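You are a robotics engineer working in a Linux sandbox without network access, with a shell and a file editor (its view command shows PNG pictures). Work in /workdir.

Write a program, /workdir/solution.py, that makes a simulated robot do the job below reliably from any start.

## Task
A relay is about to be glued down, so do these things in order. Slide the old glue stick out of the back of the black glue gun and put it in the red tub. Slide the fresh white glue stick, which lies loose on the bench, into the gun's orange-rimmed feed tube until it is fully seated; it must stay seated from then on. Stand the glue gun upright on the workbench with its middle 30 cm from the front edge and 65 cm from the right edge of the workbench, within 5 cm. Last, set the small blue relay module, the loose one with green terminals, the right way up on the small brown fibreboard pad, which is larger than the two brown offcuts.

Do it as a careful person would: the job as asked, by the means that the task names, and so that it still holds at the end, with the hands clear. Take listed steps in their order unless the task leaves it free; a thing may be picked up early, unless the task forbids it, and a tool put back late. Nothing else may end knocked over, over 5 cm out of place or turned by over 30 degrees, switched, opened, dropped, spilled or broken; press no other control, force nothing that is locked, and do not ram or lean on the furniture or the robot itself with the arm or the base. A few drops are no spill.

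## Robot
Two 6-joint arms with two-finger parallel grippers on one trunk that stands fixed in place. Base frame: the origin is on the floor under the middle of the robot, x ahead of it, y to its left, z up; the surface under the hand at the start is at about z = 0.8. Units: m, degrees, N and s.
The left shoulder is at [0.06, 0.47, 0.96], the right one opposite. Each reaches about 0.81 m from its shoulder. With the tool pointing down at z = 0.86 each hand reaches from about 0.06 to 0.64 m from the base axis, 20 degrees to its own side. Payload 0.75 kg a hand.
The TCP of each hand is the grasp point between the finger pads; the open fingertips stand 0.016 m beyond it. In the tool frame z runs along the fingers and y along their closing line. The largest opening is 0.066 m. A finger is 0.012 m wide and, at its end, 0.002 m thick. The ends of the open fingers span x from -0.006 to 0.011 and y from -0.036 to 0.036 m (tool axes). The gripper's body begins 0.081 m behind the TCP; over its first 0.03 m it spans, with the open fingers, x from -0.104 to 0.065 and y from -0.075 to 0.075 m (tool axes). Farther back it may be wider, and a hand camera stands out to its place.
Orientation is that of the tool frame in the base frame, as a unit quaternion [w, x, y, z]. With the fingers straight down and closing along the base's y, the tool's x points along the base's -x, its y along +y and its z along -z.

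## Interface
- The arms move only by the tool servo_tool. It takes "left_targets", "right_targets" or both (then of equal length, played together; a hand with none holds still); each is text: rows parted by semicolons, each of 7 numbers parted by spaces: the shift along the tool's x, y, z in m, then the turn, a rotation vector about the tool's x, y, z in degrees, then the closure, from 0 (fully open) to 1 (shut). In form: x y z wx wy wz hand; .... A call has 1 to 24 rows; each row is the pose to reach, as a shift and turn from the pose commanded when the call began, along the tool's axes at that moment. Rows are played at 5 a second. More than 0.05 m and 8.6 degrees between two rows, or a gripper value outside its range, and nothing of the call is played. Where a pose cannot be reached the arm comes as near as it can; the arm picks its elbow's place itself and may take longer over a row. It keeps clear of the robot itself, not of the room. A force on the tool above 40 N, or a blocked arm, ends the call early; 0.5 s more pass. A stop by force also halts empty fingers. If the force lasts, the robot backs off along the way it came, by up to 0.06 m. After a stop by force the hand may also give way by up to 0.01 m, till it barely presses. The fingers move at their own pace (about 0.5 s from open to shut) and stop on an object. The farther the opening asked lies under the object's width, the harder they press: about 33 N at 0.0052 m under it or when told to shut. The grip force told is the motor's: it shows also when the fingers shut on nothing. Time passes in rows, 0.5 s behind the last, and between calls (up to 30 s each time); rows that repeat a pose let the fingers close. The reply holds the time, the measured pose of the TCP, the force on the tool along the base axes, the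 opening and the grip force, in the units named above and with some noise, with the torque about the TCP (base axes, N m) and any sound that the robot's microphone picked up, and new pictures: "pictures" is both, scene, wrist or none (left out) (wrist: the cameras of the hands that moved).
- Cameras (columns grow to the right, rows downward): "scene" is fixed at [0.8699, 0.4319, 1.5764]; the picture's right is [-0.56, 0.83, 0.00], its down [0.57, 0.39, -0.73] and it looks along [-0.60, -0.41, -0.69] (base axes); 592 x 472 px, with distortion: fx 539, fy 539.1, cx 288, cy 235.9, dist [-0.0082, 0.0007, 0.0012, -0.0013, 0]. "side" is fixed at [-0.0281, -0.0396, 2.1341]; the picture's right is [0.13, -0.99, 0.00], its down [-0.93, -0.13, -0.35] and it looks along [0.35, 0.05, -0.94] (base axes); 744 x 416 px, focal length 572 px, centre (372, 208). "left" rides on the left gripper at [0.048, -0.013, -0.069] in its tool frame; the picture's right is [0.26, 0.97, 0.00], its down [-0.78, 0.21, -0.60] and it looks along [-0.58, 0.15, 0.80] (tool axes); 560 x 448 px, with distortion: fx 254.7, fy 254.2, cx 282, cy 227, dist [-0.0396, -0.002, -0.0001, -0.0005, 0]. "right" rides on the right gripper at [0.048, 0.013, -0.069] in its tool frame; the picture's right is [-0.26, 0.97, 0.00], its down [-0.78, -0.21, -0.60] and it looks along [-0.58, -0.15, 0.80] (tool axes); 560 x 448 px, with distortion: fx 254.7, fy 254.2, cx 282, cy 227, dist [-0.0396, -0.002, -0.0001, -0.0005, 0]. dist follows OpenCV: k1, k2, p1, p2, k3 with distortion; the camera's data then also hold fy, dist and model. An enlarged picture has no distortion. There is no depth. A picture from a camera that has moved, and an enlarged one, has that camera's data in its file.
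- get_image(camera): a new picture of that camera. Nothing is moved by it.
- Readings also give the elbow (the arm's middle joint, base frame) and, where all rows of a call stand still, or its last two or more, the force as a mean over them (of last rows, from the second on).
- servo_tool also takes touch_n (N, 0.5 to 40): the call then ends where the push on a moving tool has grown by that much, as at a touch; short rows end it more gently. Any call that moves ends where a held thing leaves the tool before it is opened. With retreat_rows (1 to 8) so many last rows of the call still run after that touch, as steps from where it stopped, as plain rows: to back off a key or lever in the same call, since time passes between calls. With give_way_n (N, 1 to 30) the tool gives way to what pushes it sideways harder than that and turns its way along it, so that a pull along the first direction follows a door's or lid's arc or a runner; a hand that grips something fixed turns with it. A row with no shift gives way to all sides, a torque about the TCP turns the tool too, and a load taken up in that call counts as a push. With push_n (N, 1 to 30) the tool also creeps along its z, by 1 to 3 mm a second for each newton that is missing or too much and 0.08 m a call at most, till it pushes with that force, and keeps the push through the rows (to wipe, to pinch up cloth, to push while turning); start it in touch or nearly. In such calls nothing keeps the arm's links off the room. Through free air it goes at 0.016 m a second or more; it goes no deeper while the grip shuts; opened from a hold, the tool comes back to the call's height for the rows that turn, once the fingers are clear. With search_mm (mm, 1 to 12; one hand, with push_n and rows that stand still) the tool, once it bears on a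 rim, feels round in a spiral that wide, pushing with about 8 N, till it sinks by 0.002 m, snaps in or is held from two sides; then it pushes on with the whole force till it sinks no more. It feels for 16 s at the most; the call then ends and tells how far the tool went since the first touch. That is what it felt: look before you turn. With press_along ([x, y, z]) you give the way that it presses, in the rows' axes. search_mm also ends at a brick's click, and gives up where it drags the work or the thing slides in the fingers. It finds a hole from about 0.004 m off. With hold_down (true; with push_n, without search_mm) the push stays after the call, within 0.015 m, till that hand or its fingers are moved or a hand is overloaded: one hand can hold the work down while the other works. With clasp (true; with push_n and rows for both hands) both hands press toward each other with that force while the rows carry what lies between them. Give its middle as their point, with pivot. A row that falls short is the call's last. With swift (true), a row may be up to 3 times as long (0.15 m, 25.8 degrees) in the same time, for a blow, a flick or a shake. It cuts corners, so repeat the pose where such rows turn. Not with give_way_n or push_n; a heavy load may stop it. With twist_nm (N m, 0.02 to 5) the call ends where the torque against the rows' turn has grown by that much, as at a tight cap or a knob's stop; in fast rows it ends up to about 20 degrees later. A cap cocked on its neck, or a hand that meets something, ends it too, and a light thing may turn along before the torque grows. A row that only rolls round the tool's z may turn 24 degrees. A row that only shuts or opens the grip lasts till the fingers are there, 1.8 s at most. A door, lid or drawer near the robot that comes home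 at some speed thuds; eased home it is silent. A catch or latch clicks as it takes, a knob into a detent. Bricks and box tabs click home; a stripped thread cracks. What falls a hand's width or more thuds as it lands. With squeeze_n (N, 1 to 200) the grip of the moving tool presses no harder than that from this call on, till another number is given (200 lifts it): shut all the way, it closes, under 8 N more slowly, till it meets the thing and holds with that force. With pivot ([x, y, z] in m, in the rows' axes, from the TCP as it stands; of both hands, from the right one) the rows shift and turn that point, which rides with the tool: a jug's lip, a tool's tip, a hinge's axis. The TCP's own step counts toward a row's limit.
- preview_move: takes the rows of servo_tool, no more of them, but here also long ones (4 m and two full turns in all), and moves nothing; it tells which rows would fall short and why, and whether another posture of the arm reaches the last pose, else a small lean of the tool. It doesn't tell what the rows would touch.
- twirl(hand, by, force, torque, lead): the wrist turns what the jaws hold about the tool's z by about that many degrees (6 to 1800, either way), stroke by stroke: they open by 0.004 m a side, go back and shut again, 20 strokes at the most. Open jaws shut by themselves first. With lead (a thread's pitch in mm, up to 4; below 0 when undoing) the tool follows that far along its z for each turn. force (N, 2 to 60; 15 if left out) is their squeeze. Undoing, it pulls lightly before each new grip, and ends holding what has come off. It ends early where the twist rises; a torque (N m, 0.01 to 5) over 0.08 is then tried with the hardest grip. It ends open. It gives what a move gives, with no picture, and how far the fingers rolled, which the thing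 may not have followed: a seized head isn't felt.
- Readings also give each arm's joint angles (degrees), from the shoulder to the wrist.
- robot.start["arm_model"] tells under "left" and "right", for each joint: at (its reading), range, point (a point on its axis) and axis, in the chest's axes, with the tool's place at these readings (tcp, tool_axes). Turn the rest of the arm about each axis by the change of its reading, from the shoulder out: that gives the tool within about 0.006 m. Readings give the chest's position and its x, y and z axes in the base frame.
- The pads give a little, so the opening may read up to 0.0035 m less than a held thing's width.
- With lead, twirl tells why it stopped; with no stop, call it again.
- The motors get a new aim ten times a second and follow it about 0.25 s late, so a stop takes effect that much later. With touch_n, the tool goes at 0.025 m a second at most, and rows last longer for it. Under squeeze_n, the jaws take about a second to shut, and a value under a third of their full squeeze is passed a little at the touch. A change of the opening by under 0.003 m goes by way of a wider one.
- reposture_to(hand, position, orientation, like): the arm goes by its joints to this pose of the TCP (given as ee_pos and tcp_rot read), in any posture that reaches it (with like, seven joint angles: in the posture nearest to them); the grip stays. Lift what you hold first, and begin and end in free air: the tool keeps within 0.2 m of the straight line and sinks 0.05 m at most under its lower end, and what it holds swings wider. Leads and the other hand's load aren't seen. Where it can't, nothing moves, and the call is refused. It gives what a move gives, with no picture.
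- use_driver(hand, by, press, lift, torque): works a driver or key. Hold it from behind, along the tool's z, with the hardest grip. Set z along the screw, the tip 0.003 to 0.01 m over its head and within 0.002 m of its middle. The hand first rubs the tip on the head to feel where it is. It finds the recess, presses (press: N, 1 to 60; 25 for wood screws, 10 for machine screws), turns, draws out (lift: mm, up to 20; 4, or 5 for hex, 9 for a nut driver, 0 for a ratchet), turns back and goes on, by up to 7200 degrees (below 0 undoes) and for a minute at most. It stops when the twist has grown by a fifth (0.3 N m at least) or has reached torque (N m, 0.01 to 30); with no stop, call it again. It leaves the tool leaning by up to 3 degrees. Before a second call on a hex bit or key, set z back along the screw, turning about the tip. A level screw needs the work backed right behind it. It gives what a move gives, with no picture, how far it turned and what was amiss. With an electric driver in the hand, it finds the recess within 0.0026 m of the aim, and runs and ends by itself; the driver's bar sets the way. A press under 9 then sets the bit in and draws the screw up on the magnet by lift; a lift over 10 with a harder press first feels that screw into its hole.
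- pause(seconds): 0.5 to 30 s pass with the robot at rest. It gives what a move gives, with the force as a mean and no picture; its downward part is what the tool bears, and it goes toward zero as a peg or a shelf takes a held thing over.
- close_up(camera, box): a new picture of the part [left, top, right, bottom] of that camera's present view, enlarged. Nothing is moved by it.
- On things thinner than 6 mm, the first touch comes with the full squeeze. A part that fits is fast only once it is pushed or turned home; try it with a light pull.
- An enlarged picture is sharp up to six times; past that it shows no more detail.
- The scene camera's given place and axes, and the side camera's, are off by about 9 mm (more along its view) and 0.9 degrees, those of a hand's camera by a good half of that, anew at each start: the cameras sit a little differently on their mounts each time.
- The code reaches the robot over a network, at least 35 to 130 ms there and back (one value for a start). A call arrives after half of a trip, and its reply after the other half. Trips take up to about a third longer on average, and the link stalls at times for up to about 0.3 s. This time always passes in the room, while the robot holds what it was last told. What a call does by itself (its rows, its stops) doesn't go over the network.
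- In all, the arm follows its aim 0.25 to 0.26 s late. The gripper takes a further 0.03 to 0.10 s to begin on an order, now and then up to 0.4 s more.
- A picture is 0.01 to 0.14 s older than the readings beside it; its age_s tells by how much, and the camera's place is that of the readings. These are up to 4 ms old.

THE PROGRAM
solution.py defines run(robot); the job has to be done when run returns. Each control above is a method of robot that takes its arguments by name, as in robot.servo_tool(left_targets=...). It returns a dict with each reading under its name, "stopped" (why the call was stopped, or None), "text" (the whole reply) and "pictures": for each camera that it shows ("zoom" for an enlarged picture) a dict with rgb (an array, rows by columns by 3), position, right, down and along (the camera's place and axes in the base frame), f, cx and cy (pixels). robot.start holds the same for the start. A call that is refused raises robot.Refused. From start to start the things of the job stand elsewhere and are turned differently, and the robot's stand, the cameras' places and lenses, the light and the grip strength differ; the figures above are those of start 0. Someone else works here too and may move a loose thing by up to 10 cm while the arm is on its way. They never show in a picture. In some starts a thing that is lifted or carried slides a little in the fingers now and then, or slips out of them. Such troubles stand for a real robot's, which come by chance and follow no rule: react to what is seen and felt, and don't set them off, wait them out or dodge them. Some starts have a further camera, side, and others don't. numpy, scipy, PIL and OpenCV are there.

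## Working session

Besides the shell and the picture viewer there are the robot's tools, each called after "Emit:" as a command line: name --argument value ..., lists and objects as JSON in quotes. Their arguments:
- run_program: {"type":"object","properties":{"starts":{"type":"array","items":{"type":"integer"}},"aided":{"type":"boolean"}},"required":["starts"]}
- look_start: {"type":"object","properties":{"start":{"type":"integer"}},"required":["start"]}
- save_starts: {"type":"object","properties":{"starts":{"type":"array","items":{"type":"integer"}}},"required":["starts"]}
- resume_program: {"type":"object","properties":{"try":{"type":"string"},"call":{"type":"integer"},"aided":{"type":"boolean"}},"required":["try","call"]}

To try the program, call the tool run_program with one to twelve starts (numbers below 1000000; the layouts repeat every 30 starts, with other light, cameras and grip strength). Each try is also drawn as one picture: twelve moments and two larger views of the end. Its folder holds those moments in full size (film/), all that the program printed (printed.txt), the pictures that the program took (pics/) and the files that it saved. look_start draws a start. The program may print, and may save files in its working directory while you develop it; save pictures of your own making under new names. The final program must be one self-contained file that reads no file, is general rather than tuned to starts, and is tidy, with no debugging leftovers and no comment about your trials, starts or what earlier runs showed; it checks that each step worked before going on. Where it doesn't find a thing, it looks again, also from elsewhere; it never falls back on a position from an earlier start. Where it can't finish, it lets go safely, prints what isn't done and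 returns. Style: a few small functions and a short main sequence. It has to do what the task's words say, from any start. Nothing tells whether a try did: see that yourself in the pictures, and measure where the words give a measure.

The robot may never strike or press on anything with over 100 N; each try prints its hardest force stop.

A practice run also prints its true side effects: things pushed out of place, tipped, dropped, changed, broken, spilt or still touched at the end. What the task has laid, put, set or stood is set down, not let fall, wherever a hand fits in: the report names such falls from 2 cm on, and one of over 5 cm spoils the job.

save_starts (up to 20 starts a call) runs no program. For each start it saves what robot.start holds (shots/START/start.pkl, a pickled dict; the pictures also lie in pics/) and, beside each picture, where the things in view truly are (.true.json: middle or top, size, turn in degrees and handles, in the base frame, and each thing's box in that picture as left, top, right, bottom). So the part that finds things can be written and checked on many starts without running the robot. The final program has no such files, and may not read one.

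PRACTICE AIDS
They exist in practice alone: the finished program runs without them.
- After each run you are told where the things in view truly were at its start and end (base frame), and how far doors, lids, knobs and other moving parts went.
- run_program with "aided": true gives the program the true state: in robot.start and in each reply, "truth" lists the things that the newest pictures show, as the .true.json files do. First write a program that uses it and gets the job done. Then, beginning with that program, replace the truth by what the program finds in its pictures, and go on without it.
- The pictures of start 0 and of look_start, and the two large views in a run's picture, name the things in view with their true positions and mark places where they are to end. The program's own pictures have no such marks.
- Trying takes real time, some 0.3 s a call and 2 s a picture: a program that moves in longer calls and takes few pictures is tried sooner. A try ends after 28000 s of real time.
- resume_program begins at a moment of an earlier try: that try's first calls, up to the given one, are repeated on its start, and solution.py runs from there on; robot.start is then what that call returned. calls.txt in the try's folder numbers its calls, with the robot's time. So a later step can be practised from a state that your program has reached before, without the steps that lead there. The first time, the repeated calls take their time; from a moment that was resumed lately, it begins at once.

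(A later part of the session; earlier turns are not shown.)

```bash
cd /workdir; cat src/e_job.py
```

```text
# ---------------------------------------------------------------- planning

MIDDLE = np.array([0.42, 0.02, BENCH])  # both hands work well here
CORD = xyz(np.arange(-0.18, -0.07, 0.01), 0, 0.005)  # in the gun's frame
LIFT = 0.03
Way = namedtuple("Way", "cost arm start grasp goal low")


def vantages(arm, axis, slants, distances):
    """Hand poses that look at a pose from all round its x axis and slantwise along it, with their strain."""
    hands = every(axis, spin(x=ROUND), spin(y=180 - np.array(slants)), spin(z=ROUND[::2]), inv(arm.sight(distances)))
    costs = arm.strain(hands) + 15 * norm(place(hands - axis), axis=1)
    return hands[np.isfinite(costs)], costs[np.isfinite(costs)]


class Scene:
    """The arms, what lies where, and the easiest ways among it."""

    def __init__(self, robot):
        self.arms = left, right = Arm(robot, "left"), Arm(robot, "right")
        left.other, right.other = right, left
        self.gun, self.relay, self.tub, self.pad = make_gun(), make_relay(), make_tub(), make_pad()
        self.old, self.fresh = make_stick("old stick", 0.009), make_stick("fresh stick", 0.013)
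        self.things = [self.gun, self.tub, self.fresh, self.relay, self.pad]
        self.goal = self.top = self.depth = None

    def add_clutter(self, ground):
        """Whatever else stands on the bench is to be kept clear of, and not to be mistaken for a thing of the job."""
        clutter = Thing("clutter", None, [ground + (0, 0, height) for height in (0.005, 0.022, 0.04)], None)
        clutter.pose = np.eye(4)
        self.things.append(clutter)
        self.relay.decoys = self.pad.decoys = [clutter]
        self.old.decoys, self.fresh.decoys = [clutter, self.fresh], [clutter, self.tub]

    def gap(self, points, *ignored):
        """How near each set of points comes to anything on the bench but the ignored things."""
        rest = [posed(thing.pose, thing.points) for thing in self.things if thing not in ignored]
        return cKDTree(np.vstack(rest)).query(points, distance_upper_bound=0.06)[0].min(-1)

    def effort(self, arm, hands, opening, *ignored):
        """The strain of hand poses and of getting there, with a charge for coming near anything."""
        cost = arm.strain(hands) + (arm.strain(shift(z=0.05) @ hands) + arm.strain(hands @ shift(z=-0.1))) / 2
        points = posed(hands[np.isfinite(cost)], hand_points(opening))
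        room = np.minimum(self.gap(points, *ignored), points[:, 20:, 2].min(1) - BENCH)
        cost[np.isfinite(cost)] += np.where(room > 0.008, 3 * ramp(room, 0.025, 0.008), np.inf)
        return cost

    def table(self, arm, thing, starts, goals, base):
        """The cost of taking a thing up and putting it down, by grasp, start and goal."""
        grip = thing.grip
        up = self.effort(arm, starts @ grip.poses[:, None], grip.opening, thing) + grip.costs[:, None]
        return up[..., None] + self.effort(arm, goals @ grip.poses[:, None], grip.opening, thing, base)[:, None]

    def plan(self, thing, starts, goals, costs=0.0, base=None):
        """The easiest way for a thing from a start to a goal, low over the bench where that is free."""
        ways = []
        for arm in self.arms:
            table = self.table(arm, thing, starts, goals, base) + costs
            best = np.unravel_index(np.argsort(table, None)[:200], table.shape)
            grasp, start, goal = thing.grip.poses[best[0]], starts[best[1]], goals[best[2]]
            path = shift(z=LIFT) @ [between(start @ grasp, goal @ grasp, share) for share in np.linspace(0, 1, 12)]
            extra = self.effort(arm, path, thing.grip.width, thing, base).mean(0)
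            low = (extra < 6) & (self.gap(posed(path @ inv(grasp), thing.points[::5]), thing, base).min(0) > 0.007)
            ways += map(Way, table[best] + np.where(low, extra, 6), itertools.repeat(arm), start, grasp, goal, low)
        return min(ways, key=lambda way: way.cost)

    def easiest(self, arm, goals, costs=0.0):
        """The goal to which the arm can best bring its load."""
        costs = costs + self.effort(arm, goals @ inv(arm.held), arm.load.grip.opening, arm.load)
        if not np.isfinite(costs.min()):
            raise Trouble(f"there is no place in reach for the {arm.load.name}")
        return goals[costs.argmin()]

    def footprint(self, poses):
        """Points on the bench under the gun and its cord at these poses."""
        return posed(poses, np.vstack([self.gun.points[::8] * (1, 1, 0), CORD]))

    def stick_in_way(self, poses):
        return self.fresh.distance(self.footprint(poses)).min(-1) < 0.05

    def work_places(self):
        """Poses for the gun, away from its final place, where both hands can get at it, with their costs."""
        places = self.top[(norm(self.top - MIDDLE, axis=1) < 0.12) & (norm(self.top - self.goal, axis=1) > 0.075)]
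        poses = every(shift(*places.T), spin(z=(165, 180)))
        room = self.gap(self.footprint(poses), self.gun, self.fresh)
        costs = (norm(place(poses) - MIDDLE, axis=1) / 0.06) ** 2 + 5 * ramp(room, 0.04, 0.015) + self.stick_in_way(poses)
        return poses, np.where(room > 0.015, costs, np.inf)

    def final_places(self):
        """Poses for the gun at its final place, with a charge where its stiff cord would push against something."""
        poses = every(shift(*self.goal), spin(z=range(150, 201, 5)))
        return poses, 10 * ramp(self.gap(posed(poses, 1.5 * CORD), self.gun, self.fresh), 0.06, 0)

    def free_places(self, thing):
        """Poses for a thing on bare bench, clear of the gun's cord and near both hands, with their costs."""
        poses = every(shift(*self.top[norm(self.top - MIDDLE, axis=1) < 0.3][::3].T), spin(z=ROUND[::2]))
        points = posed(poses, thing.points[::5])
        room = np.minimum(self.gap(points, thing), cKDTree(posed(self.gun.pose, CORD)).query(points)[0].min(1) - 0.03)
        room = np.minimum(room, points[..., 0].min(1) - self.top[:, 0].min())
        costs = (norm(place(poses) - MIDDLE + (0.08, 0, 0), axis=1) / 0.15) ** 2 + 6 * ramp(room, 0.06, 0.01)
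        best = np.argsort(np.where(room > 0.02, costs, np.inf))[:150]
        return poses[best], costs[best]

    def stopovers(self, thing, goals, base=None):
        """Free places for a thing, with their costs and those of going on from there to a goal."""
        places, costs = self.free_places(thing)
        return places, costs + np.min([self.table(arm, thing, places, goals, base) for arm in self.arms], (0, 1, 3))

    def tub_places(self):
        turns = spin(z=[way + skew for way in (0, 180) for skew in (-32, 32)])
        return every(self.tub.pose @ shift(z=0.019), turns, spin(y=13), spin(x=ROUND), shift(0.003, 0, -STICK_RADIUS))

    def seats(self, depth=SEAT_DEPTH, rolls=ROUND):
        return every(self.gun.pose @ MOUTH @ shift(depth), spin(x=rolls), inv(TIP))

    def watch_places(self, arm):
        """Two poses from which this arm sees the feed tube's mouth from different sides, past the other arm."""
        mouth, other = self.gun.pose @ MOUTH, cKDTree(arm.other.body(arm.other.q))
        hands, costs = vantages(arm, mouth, (20, 30, 40), (0.22, 0.28))
        eyes, q = place(hands @ arm.mount), arm.inverse(hands)
        screen = cKDTree(posed(arm.other.pose, hand_points(arm.other.width)))
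        costs += 10 * ramp(screen.query(np.linspace(posed(mouth, xyz(-0.03, 0, 0)), eyes, 16)[4:])[0].min(0), 0.05, 0.02)
        costs += 10 * ramp(arm.body(q)[..., 2].min(1), OVERHEAD, OVERHEAD - 0.1)

        def crowding(start, end):
            way = np.linspace(start, end, 5)
            room = other.query(arm.body(way.reshape(-1, 6)), distance_upper_bound=0.1)[0].min(1)
            return 20 * ramp(room.reshape(way.shape[:-1]).min(0), 0.09, 0.02) ** 2

        costs += crowding(q, q)
        best = np.argsort(costs)[:240:4]
        sides = unit(posed(inv(mouth), eyes[best])[:, 1:])
        pairs = costs[best] + (costs[best] + crowding(arm.q, q[best]) + norm(q[best] - arm.q, axis=1) / 500)[:, None]
        pairs += 8 * (sides @ sides.T) ** 4 + crowding(q[best], q[best, None]) + norm(q[best] - q[best, None], axis=2) / 200
        say("watch cost", pairs.min().round(1), "cos", (sides @ sides.T).flat[pairs.argmin()].round(2))
        return hands[best[list(np.unravel_index(pairs.argmin(), pairs.shape))]]


# ---------------------------------------------------------------- looking

# Hand places for looking over the bench: x, y (to the arm's own side), z, yaw (outward), lean.
SURVEY = [(0.27, 0.1, 1.1, -10, 0), (0.33, 0.12, 1.02, -100, 0), (0.47, 0.15, 1.04, -70, 20),
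          (0.48, 0.06, 1.03, -25, 35), (0.35, 0.2, 0.99, 25, 25), (0.43, 0.22, 1.1, 5, 3), (0.27, 0.46, 1.12, 0, 0)]
TILES = list(itertools.product((0.3, 0.48, 0.66), np.arange(-0.45, 0.5, 0.18)))
SURE, TALL = 0.3, 0.05


def visit(arm, x, y, z, yaw, lean):
    pose = shift(x, arm.sign * y, z) @ spin(z=arm.sign * yaw) @ spin(y=180 - lean)
    if norm(place(arm.pose - pose)) > 0.05:
        arm.travel(pose)
    return arm


def park(*arms):
    for arm in arms:
        visit(arm, *SURVEY[-1]).anchor()


def tour(arms):
    park(*arms)
    return {arm: [visit(arm, *stop).shoot() for stop in SURVEY] for arm in arms}


def bareness(views, points):
    """The share of the views in which these points show the bench's own white; grazing views count for little."""
    seen = np.array([view.sees(points) * ramp(unit(place(view.camera) - points)[..., 2], 0.25, 0.5) for view in views])
    return np.sum(seen * [view.sample(points, white) for view in views], 0) / (seen.sum(0) + 0.1)


def bench_corner(views):
    """The pose of the bench's front right corner, from the steepest rises to the bench's white."""
    def rise(frame, along, across):
        steps = ndimage.gaussian_filter1d(bareness(views, sheet(frame, along, across)).mean(0), 1.5, order=1)
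        return steps.max(), frame @ shift(along[steps.argmax()])

    ahead, beside = np.arange(0.05, 0.45, 0.004), np.arange(-0.5, 0.5, 0.02)
    front = max((rise(shift(z=BENCH) @ spin(z=yaw), ahead, beside) for yaw in range(-15, 16)), key=lambda fit: fit[0])[1]
    return rise(front @ spin(z=90), np.arange(-0.95, -0.45, 0.004), np.arange(-0.35, -0.01, 0.01))[1] @ spin(z=-90)


def nearer(scene, point):
    return min(scene.arms, key=lambda arm: norm(arm.shoulder - point))


def look(arm, point, slants=(35, 45, 55, 65, 80)):
    park(arm.other)
    hands, costs = vantages(arm, shift(*point) @ spin(y=90), slants, (0.3, 0.4, 0.55))
    high = posed(hands, arm.hull())[..., 2].min(1) > OVERHEAD - 0.01
    costs += 4 * hands[:, 2, 2] + norm(arm.inverse(hands) - arm.q, axis=1) / 200
    if high.any():
        arm.travel(hands[high][costs[high].argmin()])
    return arm.view(arm.shoot())


def likely_places(scene, thing):
    """Where a thing was last seen, then where a tour of the whole bench suggests."""
    yield thing.middle()
    views = [arm.view(picture) for arm, shots in tour(scene.arms).items() for picture in shots]
    yield place(thing.spot(views, TILES, 0.1)[1])


def find(scene, thing):
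    """Look for a thing at each likely place, with one hand and then with the other."""
    for point in likely_places(scene, thing):
        for arm in (nearer(scene, point), nearer(scene, point).other):
            thing.views = [look(arm, point)]
            score, pose = thing.spot(thing.views, [point], 0.13)
            if score > SURE:
                thing.pose = pose
                note("find", thing, score)
                return
            say("not found", thing.name, score)
    raise Trouble(f"the {thing.name} is not in sight")


def confirm(arm, thing):
    """Is a thing still where it was, as seen from where the hand is? Its pose is refined."""
    before, view = thing.pose, arm.view(arm.shoot())
    score, pose = thing.spot([view], [place(before)], 0.02)
    if score < SURE / 2 or norm(place(pose - before)) > 0.015 + thing.height / 15:
        say("not confirmed", thing.name, score, place(pose - before) * 1000)
        return False
    if thing.height > TALL:
        thing.refine([view])
    else:
        thing.pose = min(pose @ inv(before) @ thing.turns(), key=lambda turn: norm(turn - before))
    note("confirm", thing, score)
    return norm(angles(inv(before) @ thing.pose)) < 15


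def at_hand(arm, thing):
    """Does a thing still lie right before the open fingers? A tall one's pose is refined."""
    views = [arm.view(arm.shoot())]
    if thing.height > TALL:
        thing.refine(views)
    score, _ = thing.match(views, place(thing.pose), 0.005, thing.grain, [bearing(thing.pose[:, 0])])
    note("at_hand", thing, score)
    return score > SURE


def face(arm, thing, hand):
    """Bring the hand, turned as in that pose, to where it has a close look at a thing."""
    arm.travel(shift(*thing.middle() - place(hand @ arm.sight(0.2))) @ hand)
    return arm


def tint_share(scene, thing, tint):
    """The share of a thing's floor that shows a tint when seen from straight above."""
    floor = sheet(thing.pose @ shift(z=0.005), *np.linspace(-0.9, 0.9, 100) * thing.points.max(0)[:2, None])
    return look(nearer(scene, thing.middle()), thing.middle(), (85, 90)).sample(floor, tint).mean()


def watch_tube(scene, arm, whole=False):
    """Enlarged views of the feed tube from two sides. The gun's pose is corrected by its rim, and as a whole if asked."""
    gun, close, wide = scene.gun, [], []
    for hand in scene.watch_places(arm):
        arm.travel(hand)
        close.append(arm.zoom(posed(gun.pose @ MOUTH, xyz(-0.028, 0, 0)), 0.11))
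        if whole:
            wide.append(arm.view(arm.shoot()))
    if whole:
        gun.refine(wide)
        note("refined", gun, 0)
    mouth = gun.pose @ MOUTH
    DUMP.append((close, mouth, arm.other.pose @ arm.other.held @ TIP if arm.other.load else None))
    gun.pose = shift(*place(sighted(close, mouth, ring_gauge) - mouth)) @ gun.pose
    note("rim", gun, 0)
    return close


def inspect_gun(scene):
    """Measure the gun's pose and how deep a stick is in its feed tube (zero for none), unless that was just done."""
    if scene.depth is not None:
        return
    find(scene, scene.gun)
    arm = nearer(scene, scene.gun.middle())
    park(arm.other)
    views = watch_tube(scene, arm, whole=True)
    outward = scene.gun.pose @ MOUTH @ spin(z=180)
    rear = inv(outward) @ sighted(views, outward @ shift(STICK_LENGTH - SEAT_DEPTH), end_gauge, 0.028, 0.04)
    foot = rear @ shift(-place(rear)[0])
    say("rear", place(rear) * 1000, angles(rear), "foot", place(foot) * 1000)
    scene.depth = STICK_LENGTH - place(rear)[0] if norm(place(foot)) < 0.003 and norm(angles(rear)) < 8 else 0


def gun_stands(scene, spot, within):
    """Whether the gun is seen upright near that spot."""
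    if norm(place(scene.gun.pose) - spot) > within:
        find(scene, scene.gun)
        return False
    inspect_gun(scene)
    return norm(place(scene.gun.pose) - spot) < within and scene.gun.pose[2, 2] > np.cos(np.radians(3.5))


# ---------------------------------------------------------------- handling

def seize(thing, way, loose=True):
    """Close the fingers on a thing. One that lies flat on the bench is pinched from the bench up."""
    if not np.isfinite(way.cost):
        raise Trouble(f"the {thing.name} is out of reach")
    arm, thing.pose = way.arm, way.start
    park(arm.other)
    face(arm, thing, thing.pose @ way.grasp)
    if loose and not confirm(arm, thing):
        raise Trouble(f"the {thing.name} is no longer where it was")
    arm.fingers(thing.grip.opening)
    arm.glide(thing.pose @ way.grasp @ shift(z=-0.014 - thing.grip.width))
    if loose and not at_hand(arm, thing):
        raise Trouble(f"the {thing.name} is not before the fingers")
    hand = thing.pose @ way.grasp
    arm.creep(shift(z=-0.003 * (thing.middle()[2] < BENCH + 0.005)) @ hand)
    peek(place(arm.pose))
    arm.fingers(0)
    arm.load, arm.held = thing, inv(arm.pose) @ thing.pose
    say("closed", thing.name, arm.side, round(way.cost, 1), way.low, arm.width, place(inv(hand) @ arm.pose) * 1000, arm.force)
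    return arm


def release(arm):
    """Ease off, open the fingers a little at a time and draw the hand back."""
    opening, arm.load = arm.load.grip.opening if arm.load else arm.width, None
    arm.ease(arm.resting(arm.q))
    arm.fingers(min(arm.width + 0.008, opening))
    arm.fingers(opening)
    arm.glide(arm.pose @ shift(z=-0.06))
    arm.fingers(FULL_OPENING)


def put(arm, goal, low=False):
    end = goal @ inv(arm.held)
    if not low:
        arm.travel(shift(z=2 * LIFT) @ end)
    arm.glide(shift(z=LIFT) @ end)
    arm.creep(shift(z=-0.002) @ end)
    arm.load.pose = goal
    say("down", arm.width, place(arm.pose - end) * 1000)
    peek(place(arm.pose), 0.2)
    release(arm)


def lift(thing, way):
    arm = seize(thing, way)
    arm.glide(shift(z=LIFT) @ arm.pose, 0.03)
    return arm


def move(thing, way):
    put(lift(thing, way), way.goal, way.low)


def way_for(scene, thing, goals, base=None):
    """The way for a loose thing to a goal; if no one arm can well do that, it is first moved part of the way."""
    find(scene, thing)
    way = scene.plan(thing, thing.turns(), goals, 0, base)
    if way.cost > 10:
        first = scene.plan(thing, thing.turns(), *scene.stopovers(thing, goals, base))
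        say("direct", way.cost, "stopover", first.cost)
        if first.cost + 9 < way.cost:
            move(thing, first)
            find(scene, thing)
            return scene.plan(thing, thing.turns(), goals, 0, base)
    return way


def thread(scene, arm, roll):
    """Line the held stick up by the other hand's camera and put its tip in the tube, aiming off by any miss seen."""
    def hand(depth):
        return scene.gun.pose @ MOUTH @ shift(depth, *aim) @ spin(x=roll) @ inv(arm.held @ TIP)

    aim = np.zeros(2)
    arm.travel(hand(-0.03))
    for _ in range(6):
        arm.glide(hand(-0.022), 0.02)
        views, tip = watch_tube(scene, arm.other), arm.pose @ arm.held @ TIP
        error = inv(tip) @ sighted(views, tip, end_gauge, 0.045, 0.012)
        arm.held = arm.held @ TIP @ error @ inv(TIP)
        say("tip fix", place(error) * 1000, angles(error))
        if norm(place(error)) < 0.004:
            arm.creep(hand(0.008), 0.002, place(arm.held @ TIP))
            views, mouth = watch_tube(scene, arm.other), scene.gun.pose @ MOUTH
            say("   entered", place(inv(scene.gun.pose @ MOUTH) @ arm.pose @ arm.held @ TIP) * 1000, "aim", aim * 1000)
            if norm(place((arm.pose - hand(0.008)) @ arm.held @ TIP)) < 0.004:
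                return
            miss = inv(mouth) @ sighted(views, mouth, end_gauge, 0.045, 0)
            aim -= 0.7 * np.clip(place(miss)[1:], -0.003, 0.003)
    raise Trouble("the fresh stick does not find the feed tube")


def slide(arm, length):
    """Move the held stick along its own axis."""
    arm.glide(arm.pose @ arm.held @ shift(length) @ inv(arm.held), 0.02)


def let_go(scene):
    """set down whatever is still held and bring both hands clear"""
    for arm in sorted(scene.arms, key=lambda arm: arm.closure):
        arm.anchor()
        if arm.load:
            arm.load.pose = arm.pose @ arm.held
        if arm.holding() and arm.load is scene.gun:
            put(arm, shift(*place(arm.load.pose)[:2], BENCH) @ spin(z=bearing(arm.load.pose[:, 0])), low=True)
        elif arm.holding():
            slide(arm, -0.07 * (scene.gun.distance(place(arm.load.pose @ TIP)) < 0.03))
            put(arm, scene.easiest(arm, *scene.free_places(arm.load)))
        elif arm.closure or place(arm.pose)[2] < OVERHEAD - 0.05:
            release(arm)
        park(arm)
    return True


# ---------------------------------------------------------------- the steps
# Each step looks first: it returns True if it sees its work done, and otherwise takes it further.

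def survey(scene):
    """find the bench and the things on it"""
    shots = tour(scene.arms)
    calibrate(scene.arms, shots)
    views = [arm.view(picture) for arm in scene.arms for picture in shots[arm]]
    corner = bench_corner(views)
    top = sheet(corner, np.arange(0.02, 0.6, 0.01), np.arange(0.02, 1.2, 0.01))
    taken = top[ndimage.binary_opening(bareness(views, top) < 0.3, np.ones((2, 2)))]
    for thing in scene.things:
        score, thing.pose = thing.spot(views, TILES, 0.1)
        note("survey", thing, score)
        if score < SURE:
            find(scene, thing)
        taken = taken[cKDTree(posed(thing.pose, thing.points)[:, :2]).query(taken[:, :2])[0] > 0.025 + thing.height / 3]
    scene.add_clutter(taken)
    scene.goal, scene.top = posed(corner, xyz(0.3, 0.65, 0)), top[::2, ::2].reshape(-1, 3)
    return True


def side_seats(scene):
    """Poses of a seated stick that a hand holds from the side, leaving the view from above free."""
    return scene.seats(rolls=ROUND[abs(abs(ROUND) - 80) < 45])


def fetch_gun(scene):
    """bring the glue gun within reach of both hands"""
    gun, fresh = scene.gun, scene.fresh
    if gun_stands(scene, MIDDLE, 0.13) and gun.pose[0, 0] < -0.8:
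        return True
    way = scene.plan(gun, gun.turns(), *scene.work_places(), fresh)
    if scene.stick_in_way(way.goal):
        gun.pose = way.goal
        places, gun.pose = scene.stopovers(fresh, side_seats(scene)), way.start
        find(scene, fresh)
        move(fresh, scene.plan(fresh, fresh.turns(), *places))
    move(gun, way)
    return False


def stick_in_tub(scene):
    find(scene, scene.tub)
    return tint_share(scene, scene.tub, streak) > 0.025


def discard_old(scene):
    """slide the old stick out of the gun and put it in the tub"""
    old, tub = scene.old, scene.tub
    inspect_gun(scene)
    if scene.depth:
        arm = seize(old, scene.plan(old, scene.seats(scene.depth), scene.tub_places()), loose=False)
        slide(arm, -scene.depth - 0.013)
    elif old.pose is None:
        raise Trouble("no stick is seen in the gun")
    elif stick_in_tub(scene):
        return True
    else:
        arm = lift(old, way_for(scene, old, scene.tub_places()))
    for _ in range(3):
        if confirm(face(arm, tub, scene.easiest(arm, scene.tub_places()) @ inv(arm.held)), tub):
            break
        find(scene, tub)
        park(arm.other)
    put(arm, scene.easiest(arm, scene.tub_places()))
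    return False


def feed_fresh(scene):
    """slide the fresh stick into the feed tube until it is seated"""
    fresh = scene.fresh
    inspect_gun(scene)
    if scene.depth > SEAT_DEPTH - 0.003:
        return True
    if scene.depth:
        arm = seize(fresh, scene.plan(fresh, scene.seats(scene.depth), scene.seats()), loose=False)
    else:
        way = way_for(scene, fresh, side_seats(scene))
        arm = lift(fresh, way)
        thread(scene, arm, angles(inv(scene.gun.pose @ MOUTH) @ way.goal)[0])
    slide(arm, SEAT_DEPTH - place(inv(scene.gun.pose @ MOUTH) @ arm.pose @ arm.held @ TIP)[0])
    note("slid", scene.gun, 0)
    release(arm)
    return False


def stand_gun(scene):
    """stand the glue gun at its place with the fresh stick still seated"""
    gun = scene.gun
    if gun_stands(scene, scene.goal, 0.025):
        scene.fresh.pose = scene.seats()[0]
        return feed_fresh(scene)
    move(gun, scene.plan(gun, gun.turns(), *scene.final_places(), scene.fresh))
    return False


def set_relay(scene):
    """set the relay the right way up on the pad"""
    relay, pad = scene.relay, scene.pad
    find(scene, pad)
    if norm(place(relay.pose - pad.pose)) < 0.1:
        find(scene, relay)
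        say("on pad", place(inv(pad.pose) @ relay.pose) * 1000)
    if norm(place(relay.pose - pad.pose)) > 0.012:
        move(relay, way_for(scene, relay, every(pad.pose @ shift(z=pad.height), spin(z=ROUND)), pad))
        return False
    if tint_share(scene, pad, green) < 0.005:
        raise Trouble("its green terminals are not seen on top")
    return True


def attempt(robot, scene, step):
    """What a step returns, or None after a mishap."""
    try:
        return step(scene)
    except (Trouble, robot.Refused) as trouble:
        print(f"While trying to {step.__doc__}: {trouble}")
        return None


def achieve(robot, scene, step):
    """Repeat a step until it is seen to be done, letting go after every mishap."""
    for _ in range(8):
        done = attempt(robot, scene, step)
        if done:
            return True
        scene.depth = None
        if done is None and not any(attempt(robot, scene, let_go) for _ in range(3)):
            break
    return False


def run(robot):
    scene = Scene(robot)
    steps = [survey, fetch_gun, discard_old, feed_fresh, stand_gun, set_relay, stand_gun]
    while steps and achieve(robot, scene, steps[0]):
        steps.pop(0)
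    achieve(robot, scene, let_go)
    for step in dict.fromkeys(steps):
        print("Not done:", step.__doc__)
```

```bash
cd /workdir; cat src/a_head.py src/b_arm.py
```

```text
"""Swap the glue gun's stick, stand the gun at its place and set the relay on the pad.

Poses are 4x4 matrices in the base frame; lengths are metres and angles degrees.
"""
import itertools
from collections import namedtuple

import cv2
import numpy as np
from numpy.linalg import inv, norm
from scipy import ndimage
from scipy.optimize import least_squares, minimize
from scipy.spatial import cKDTree
from scipy.spatial.transform import Rotation

BENCH = 0.8
OVERHEAD = 0.97


class Trouble(Exception):
    """A step did not work."""


# ---------------------------------------------------------------- geometry

def unit(v):
    return v / norm(v, axis=-1, keepdims=True)


def xyz(x, y, z):
    return np.stack(np.broadcast_arrays(x, y, z), -1).astype(float)


def shift(x=0, y=0, z=0):
    step = xyz(x, y, z)
    poses = np.zeros(step.shape[:-1] + (4, 4)) + np.eye(4)
    poses[..., :3, 3] = step
    return poses


def spin(x=0, y=0, z=0):
    turn = xyz(x, y, z)
    poses = shift(0 * turn[..., 0])
    poses[..., :3, :3] = Rotation.from_rotvec(turn.reshape(-1, 3), degrees=True).as_matrix().reshape(*turn.shape, 3)
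    return poses


def every(*choices):
    """All the products of one pose from each choice."""
    poses = np.eye(4)
    for choice in choices:
        poses = poses.reshape(-1, 1, 4, 4) @ choice
    return poses.reshape(-1, 4, 4)


def place(pose):
    return pose[..., :3, 3]


def angles(pose):
    return Rotation.from_matrix(pose[..., :3, :3]).as_rotvec(degrees=True)


def posed(pose, points):
    return points @ pose[..., :3, :3].swapaxes(-1, -2) + (place(pose) if pose.ndim == 2 else place(pose)[..., None, :])


def bearing(v):
    return np.degrees(np.arctan2(v[..., 1], v[..., 0]))


def between(start, end, share):
    """The pose at that share of the straight way from start to end."""
    return shift(*(share * place(end - start)).T) @ start @ spin(*(share * angles(inv(start) @ end)).T)


def ramp(value, low, high):
    return np.clip((value - low) / (high - low), 0, 1)


class View:
    """A white-balanced picture, with the poses of its camera and of the fingers before it."""

    def __init__(self, picture, hand, mount, white, opening):
        self.hand, self.camera, self.opening = hand, hand @ mount, opening
        self.rgb = np.float32(np.minimum(picture["rgb"] / white, 255 / np.max(white)))
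        self.focal = np.array([picture["f"], picture.get("fy", picture["f"])])
        self.centre = np.array([picture["cx"], picture["cy"]])
        self.dist, self.layers = picture.get("dist", [0, 0]), {}

    def stretch(self, flat):
        square = np.sum(flat ** 2, -1, keepdims=True)
        return 1 + self.dist[0] * square + self.dist[1] * square ** 2

    def pixels(self, points):
        local = posed(inv(self.camera), points)
        flat = np.clip(local[..., :2] / np.maximum(local[..., 2:], 1e-3), -1.5, 1.5)
        return flat * self.stretch(flat) * self.focal + self.centre

    def rays(self, pixels):
        flat = bent = (pixels - self.centre) / self.focal
        for _ in range(6):
            flat = bent / self.stretch(flat)
        return unit(xyz(*flat.T, 1))

    def sees(self, points):
        """Which points are in the picture and not behind the fingers."""
        eye = posed(inv(self.hand), place(self.camera))
        ray = posed(inv(self.hand), points) - eye
        near, far = (eye + ray * (x - eye[0]) / np.minimum(ray[..., :1], -1e-6) for x in (0.014, -0.008))
        free = (near[..., 2] > 0.019) | (np.maximum(abs(near[..., 1]), abs(far[..., 1])) < self.opening / 2 - 0.003)
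        return free & np.all(abs(2 * self.pixels(points) / self.rgb.shape[1::-1] - 1) < 0.99, -1)

    def layer(self, tint):
        """The picture's colours, or how well they match a tint."""
        if tint not in self.layers:
            smooth = cv2.GaussianBlur(self.rgb, None, 0.7)
            self.layers[tint] = np.float32(tint(*cv2.split(cv2.cvtColor(smooth, cv2.COLOR_RGB2HSV)))) if tint else smooth
        return self.layers[tint]

    def sample(self, points, tint=None):
        return cv2.remap(self.layer(tint), np.float32(self.pixels(points)), None, cv2.INTER_LINEAR)


# ---------------------------------------------------------------- arms

UPPER_ARM, FOREARM, HAND, ELBOW_CRANK, FULL_OPENING = 0.30585, 0.3, 0.2, 11.23, 0.066
JOINTS = [0, 1, 3, 4, 5, 6]
FINGERTIPS = np.array([[0.008, -0.0338, 0.0158], [0.008, 0.0338, 0.0158]])
# How far each joint trails its order: degrees, and degrees per metre of the hand's leverage on it.
FRICTION, LEVER_FRICTION = np.array([0.13, 0.4, 0.42, 0.15, 0.15, 0.1]), np.array([0, 1.45, 0, 0, 0, 0])
SAG = np.array([0, 2.8, 1.0, 2.4, 1.0, 0])


def hand_points(opening):
    """Points on the fingers, the gripper's body and its camera housing, in the tool frame."""
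    fingers = [(x * (1 + 1.2 * back), side * (opening / 2 + 0.002 + 0.035 * back), 0.016 - 0.07 * back)
               for back in (0, 0.2, 0.45, 0.7, 1) for x in (-0.006, 0.011) for side in (-1, 1)]
    body = itertools.product((-0.03, 0.02, 0.065), np.linspace(-0.075, 0.075, 5), (-0.081, -0.115))
    housing = itertools.product((-0.104, -0.07), (-0.022, 0.022), (-0.081, -0.115))
    return np.array([*fingers, *body, *housing])


def camera_pose(picture):
    axes = np.column_stack([picture["right"], picture["down"], picture["along"]])
    return shift(*picture["position"]) @ spin(*angles(axes))


class Arm:
    """One arm with its hand camera, moved by way of its joint angles."""

    def __init__(self, robot, side):
        self.robot, self.side, self.sign = robot, side, 1 if side == "left" else -1
        model, self.picture = robot.start["arm_model"][side], robot.start["pictures"][side]
        self.shoulder = np.add(robot.start["chest position"], model["point"][1]).round(3)
        self.limits = np.array(model["range"])[JOINTS].T
        self.order = np.array(model["at"])[JOINTS]
        self.offsets, self.white, self.closure = np.zeros(6), 255.0, 0.0
        self.other = self.load = self.held = None
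        self.read(robot.start)
        self.told_mount = self.mount = inv(self.pose) @ camera_pose(self.picture)

    def links(self, q):
        """The frames behind the waist, shoulder, elbow, forearm twist, wrist bend and at the TCP."""
        waist, shoulder, elbow, twist, bend, roll = np.transpose(q)
        return list(itertools.accumulate([
            shift(*self.shoulder) @ spin(z=-self.sign * waist), spin(y=shoulder + ELBOW_CRANK),
            shift(z=UPPER_ARM) @ spin(y=elbow - ELBOW_CRANK), spin(z=-self.sign * twist),
            shift(z=FOREARM) @ spin(y=bend), shift(z=HAND) @ spin(z=-self.sign * roll)], np.matmul))

    def forward(self, q):
        return self.links(q)[-1]

    def inverse(self, pose):
        span = place(pose @ shift(z=-HAND)) - self.shoulder
        yaw, length = bearing(span), norm(span, axis=-1)
        rise = np.degrees(np.arcsin(span[..., 2] / length))
        lift, drop = (np.degrees(np.arccos(np.clip((a * a + length ** 2 - b * b) / (2 * a * length), -1, 1)))
                      for a, b in [(UPPER_ARM, FOREARM), (FOREARM, UPPER_ARM)])
        wrist = spin(y=rise - drop - 90) @ spin(z=-yaw) @ pose
        twist, roll = bearing(wrist[..., 2]), bearing(wrist[..., 2, :2] * [-1, 1])
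        bend = np.degrees(np.arccos(np.clip(wrist[..., 2, 2], -1, 1)))
        return np.stack([-self.sign * yaw, 90 - rise - lift - ELBOW_CRANK, lift + drop + ELBOW_CRANK,
                         -self.sign * twist, bend, -self.sign * roll], -1)

    def strain(self, poses):
        """Zero in an easy posture; it grows toward a joint limit, a straight elbow or a straight wrist."""
        q = self.inverse(poses)
        room = np.minimum(q - np.maximum(self.limits[0] + 10, [-90, -90, 40, -110, 15, -180]), self.limits[1] - 10 - q)
        return np.where(room.min(-1) > 0, np.sum(2 * ramp(room, 30, 0) ** 2, -1), np.inf)

    def hull(self):
        """Points on the hand and on its load, in the tool frame."""
        return np.vstack([hand_points(self.width), *(posed(self.held, self.load.points[::5]) if self.load else [])])

    def body(self, q):
        """Points on the forearm, the hand and its load at these joint angles."""
        _, _, elbow, _, wrist, hand = self.links(q)
        line = xyz(0, 0, np.linspace(0, FOREARM, 9))
        return np.concatenate([posed(elbow, line), posed(wrist, line[:3]), posed(hand, self.hull())], -2)

    def levers(self, q):
        links = self.links(q)
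        return np.stack([np.cross(link[..., :3, axis], place(links[-1] - link))[..., 2]
                         for link, axis in zip(links, (2, 1, 1, 2, 1, 2))], -1) * [1, 1, 1, -self.sign, 1, 1]

    def resting(self, q):
        """The order that holds the arm at these joint angles."""
        return q - self.offsets + SAG * self.levers(q)

    def friction(self, q):
        return FRICTION + LEVER_FRICTION * abs(self.levers(q))

    def read(self, reply):
        self.width = reply[self.side + "_width"]
        self.force = reply[self.side + "_wrist_force"]  # DEV
        told = self.forward(np.array(reply[self.side + "_joint angles"])[JOINTS])
        told[:3, 3] = reply[self.side + "_ee_pos"]
        self.q = self.inverse(told) + self.offsets
        self.pose = self.forward(self.q)

    def joints_of(self, picture):
        return self.inverse(camera_pose(picture) @ inv(self.told_mount))

    def view(self, picture):
        return View(picture, self.forward(self.joints_of(picture) + self.offsets), self.mount, self.white, self.width)

    def sight(self, distance):
        """The pose, in the tool frame, so far along the camera's clear line of sight past the fingers."""
        return shift(*place(self.mount)) @ spin(y=-14) @ shift(z=distance)

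    def shoot(self):
        return self.robot.get_image(camera=self.side)["pictures"][self.side]

    def zoom(self, point, span):
        """An enlarged view of so many metres round a point."""
        whole = View(self.picture, self.pose, self.mount, self.white, self.width)
        size = np.array(whole.rgb.shape[1::-1])
        half = size / 2 * np.clip(span / norm(point - place(whole.camera)) * whole.focal[1] / size[1], 0.17, 0.95)
        middle = np.clip(whole.pixels(point), half, size - half)
        box = [int(v) for v in np.r_[middle - half, middle + half]]
        return self.view(self.robot.close_up(camera=self.side, box=box)["pictures"]["zoom"])

    def play(self, orders):
        for first in range(0, len(orders), 24):
            part = np.array(orders[first:first + 24])
            steps = inv(self.forward(self.order)) @ self.forward(part)
            rows = np.c_[place(steps), angles(steps), np.full(len(part), self.closure)]
            text = ";".join(" ".join(f"{v:.6f}" for v in row) for row in rows)
            reply = self.robot.servo_tool(**{self.side + "_targets": text})
            self.read(reply)
            self.order = self.resting(self.q) if reply["stopped"] else part[-1]
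            if reply["stopped"]:
                raise Trouble(f"the {self.side} arm was stopped: {reply['stopped']}")
            if self.load and not self.holding():
                raise Trouble(f"the {self.load.name} is not in the fingers")

    def ease(self, order):
        self.play(np.linspace(self.order, order, 5)[1:])

    def holding(self):
        return bool(self.load) and abs(self.width / self.load.grip.width - 1) < 0.6

    def anchor(self):
        """Order the present pose outright, so that the pose from which rows count is known exactly."""
        order = self.resting(self.q)
        pose = self.forward(order)
        self.read(self.robot.reposture_to(
            hand=self.side, position=place(pose).tolist(), like=np.insert(order, 2, 0).tolist(),
            orientation=Rotation.from_matrix(pose[:3, :3]).as_quat(scalar_first=True).tolist()))
        self.order = order

    def fingers(self, opening):
        self.closure = max(1 - opening / FULL_OPENING, 0)
        self.ease(self.order)

    def travel(self, pose):
        """Swing to a pose, with the hand and its load raised over everything on the way."""
        way = np.linspace(self.q, self.inverse(pose), 20)
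        way = np.vstack([way[0], way, way[-1]])
        points = self.hull()
        for _ in range(4):
            way[1:-1, 1] -= 100 * np.maximum(OVERHEAD - posed(self.forward(way[1:-1]), points)[..., 2].min(1), 0)
        way = np.vstack([self.order, self.resting(way)])
        poses = self.forward(way)
        steps = inv(poses[:-1]) @ poses[1:]
        rows = np.r_[0, np.cumsum(np.maximum(norm(place(steps), axis=1) / 0.04, norm(angles(steps), axis=1) / 7.5))]
        times = np.r_[np.arange(0.5, rows[-1] - 0.3), rows[-1] + np.array([-0.3, 0, 0])]
        self.play(np.transpose([np.interp(times, rows, joint) for joint in way.T]))

    def leads(self, way):
        """How far each joint's order must run ahead along a way to overcome its friction."""
        return self.friction(way) * np.clip(np.gradient(way, axis=0) * min(len(way), 4) / 0.1, -1, 1)

    def line(self, pose, step):
        length = max(norm(place(pose - self.pose)), 0.004 * norm(angles(inv(self.pose) @ pose)))
        return between(self.pose, pose, np.linspace(0, 1, int(length / step) + 2)[:, None])

    def glide(self, pose, speed=0.05):
        """Go straight to a pose."""
        way = self.inverse(self.line(pose, speed / 5))
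        rest, leads = self.resting(way), self.leads(way)
        self.play([*(rest + leads), *[rest[-1] + leads[-1]] * 2, rest[-1]])

    def creep(self, pose, step=0.004, point=np.zeros(3)):
        """Edge toward a pose, steering a point of the tool frame along its line, unless something holds it back."""
        poses, bias = self.line(pose, step), np.zeros(3)
        ahead = unit(posed(pose, point) - posed(self.pose, point))
        for aim, lead in zip(poses[1:], self.leads(self.inverse(poses))):
            self.ease(self.resting(self.inverse(shift(*bias) @ aim)) + lead)
            miss = posed(aim, point) - posed(self.pose, point)
            bias += 0.4 * miss
            if miss @ ahead > 0.008:
                break
        say("   creep", step, "miss", miss * 1000, "bias", bias * 1000, "left", place(pose - self.pose) * 1000, self.force)
        self.ease(self.resting(self.q))


def matches(views):
    """Features that two pictures share: both pictures' numbers and both rays in camera axes."""
    sift, found = cv2.SIFT_create(contrastThreshold=0.02, enable_precise_upscale=True), []
    features = [sift.detectAndCompute(np.uint8(255 * view.rgb.mean(2) / view.rgb.max()), None) for view in views]
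    rays = [view.rays(np.array([key.pt for key in keys])) for view, (keys, _) in zip(views, features)]
    for i, j in itertools.combinations(range(len(views)), 2):
        pairs = cv2.BFMatcher().knnMatch(features[i][1], features[j][1], 2)
        found += [(i, j, rays[i][a.queryIdx], rays[j][a.trainIdx]) for a, b in pairs if a.distance < 0.7 * b.distance]
    return map(np.array, zip(*[f for f in found if norm(f[2] - f[3]) > 0.02]))


def fingertips(arm, pictures):
    """Rays, in camera axes, to the near corners of the open fingertips, which are dark in every picture."""
    brightest = np.max([picture["rgb"] for picture in pictures], 0).mean(2) / arm.white.mean()
    pixels = np.argwhere(ndimage.median_filter(brightest, 3) < 0.55)[:, ::-1]
    view = arm.view(pictures[0])
    sides = np.sign(pixels[:, 0] - view.pixels(place(view.hand))[0])
    return view.rays(np.array([min(pixels[sides == side], key=lambda p: 0.7 * side * p[0] + p[1]) for side in (-1, 1)]))


def calibrate(arms, shots):
    """Fit each arm's white point, joint offsets and camera mount so that all the pictures agree."""
    for arm in arms:
        colours = np.concatenate([picture["rgb"][::4, ::4].reshape(-1, 3) for picture in shots[arm]])
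        colours = colours[colours.max(1) < 248]
        arm.white = np.median(colours[colours.mean(1) >= np.percentile(colours.mean(1), 70)], axis=0)
    first, second, ray1, ray2 = matches([arm.view(picture) for arm in arms for picture in shots[arm]])
    joints = {arm: np.array([arm.joints_of(picture) for picture in shots[arm]]) for arm in arms}
    tips = np.array([fingertips(arm, shots[arm]) for arm in arms])
    spread = np.array([0.8, 0.3, 0.4, 3, 2, 3, 0.003, 0.003, 0.006, 0.4, 0.4, 0.2])

    def misses(x, tolerance):
        for arm, error in zip(arms, x.reshape(2, 12) * spread):
            arm.offsets, arm.mount = error[:6], arm.told_mount @ shift(*error[6:9]) @ spin(*error[9:])
        cameras = np.concatenate([arm.forward(joints[arm] + arm.offsets) @ arm.mount for arm in arms])
        base = unit(place(cameras[second] - cameras[first]))
        u, v = (np.einsum("nij,nj->ni", cameras[k, :3, :3], ray) for k, ray in [(first, ray1), (second, ray2)])
        miss = np.sum(base * np.cross(u, v), 1) / norm(np.c_[np.cross(base, u), np.cross(base, v)], axis=1)
        tips_miss = [unit(posed(inv(arm.mount), FINGERTIPS)) for arm in arms] - tips
        return np.r_[miss / np.hypot(miss, tolerance), tips_miss.ravel() / 0.004, x]

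    x = np.zeros(24)
    for tolerance in (0.05, 0.015, 0.005, 0.002):
        x = least_squares(misses, x, args=(tolerance,), max_nfev=20).x
    if np.sum(abs(misses(x, 0.002)[:len(first)]) < 0.7) < 60:
        raise Trouble("the hand cameras' pictures do not agree")
```

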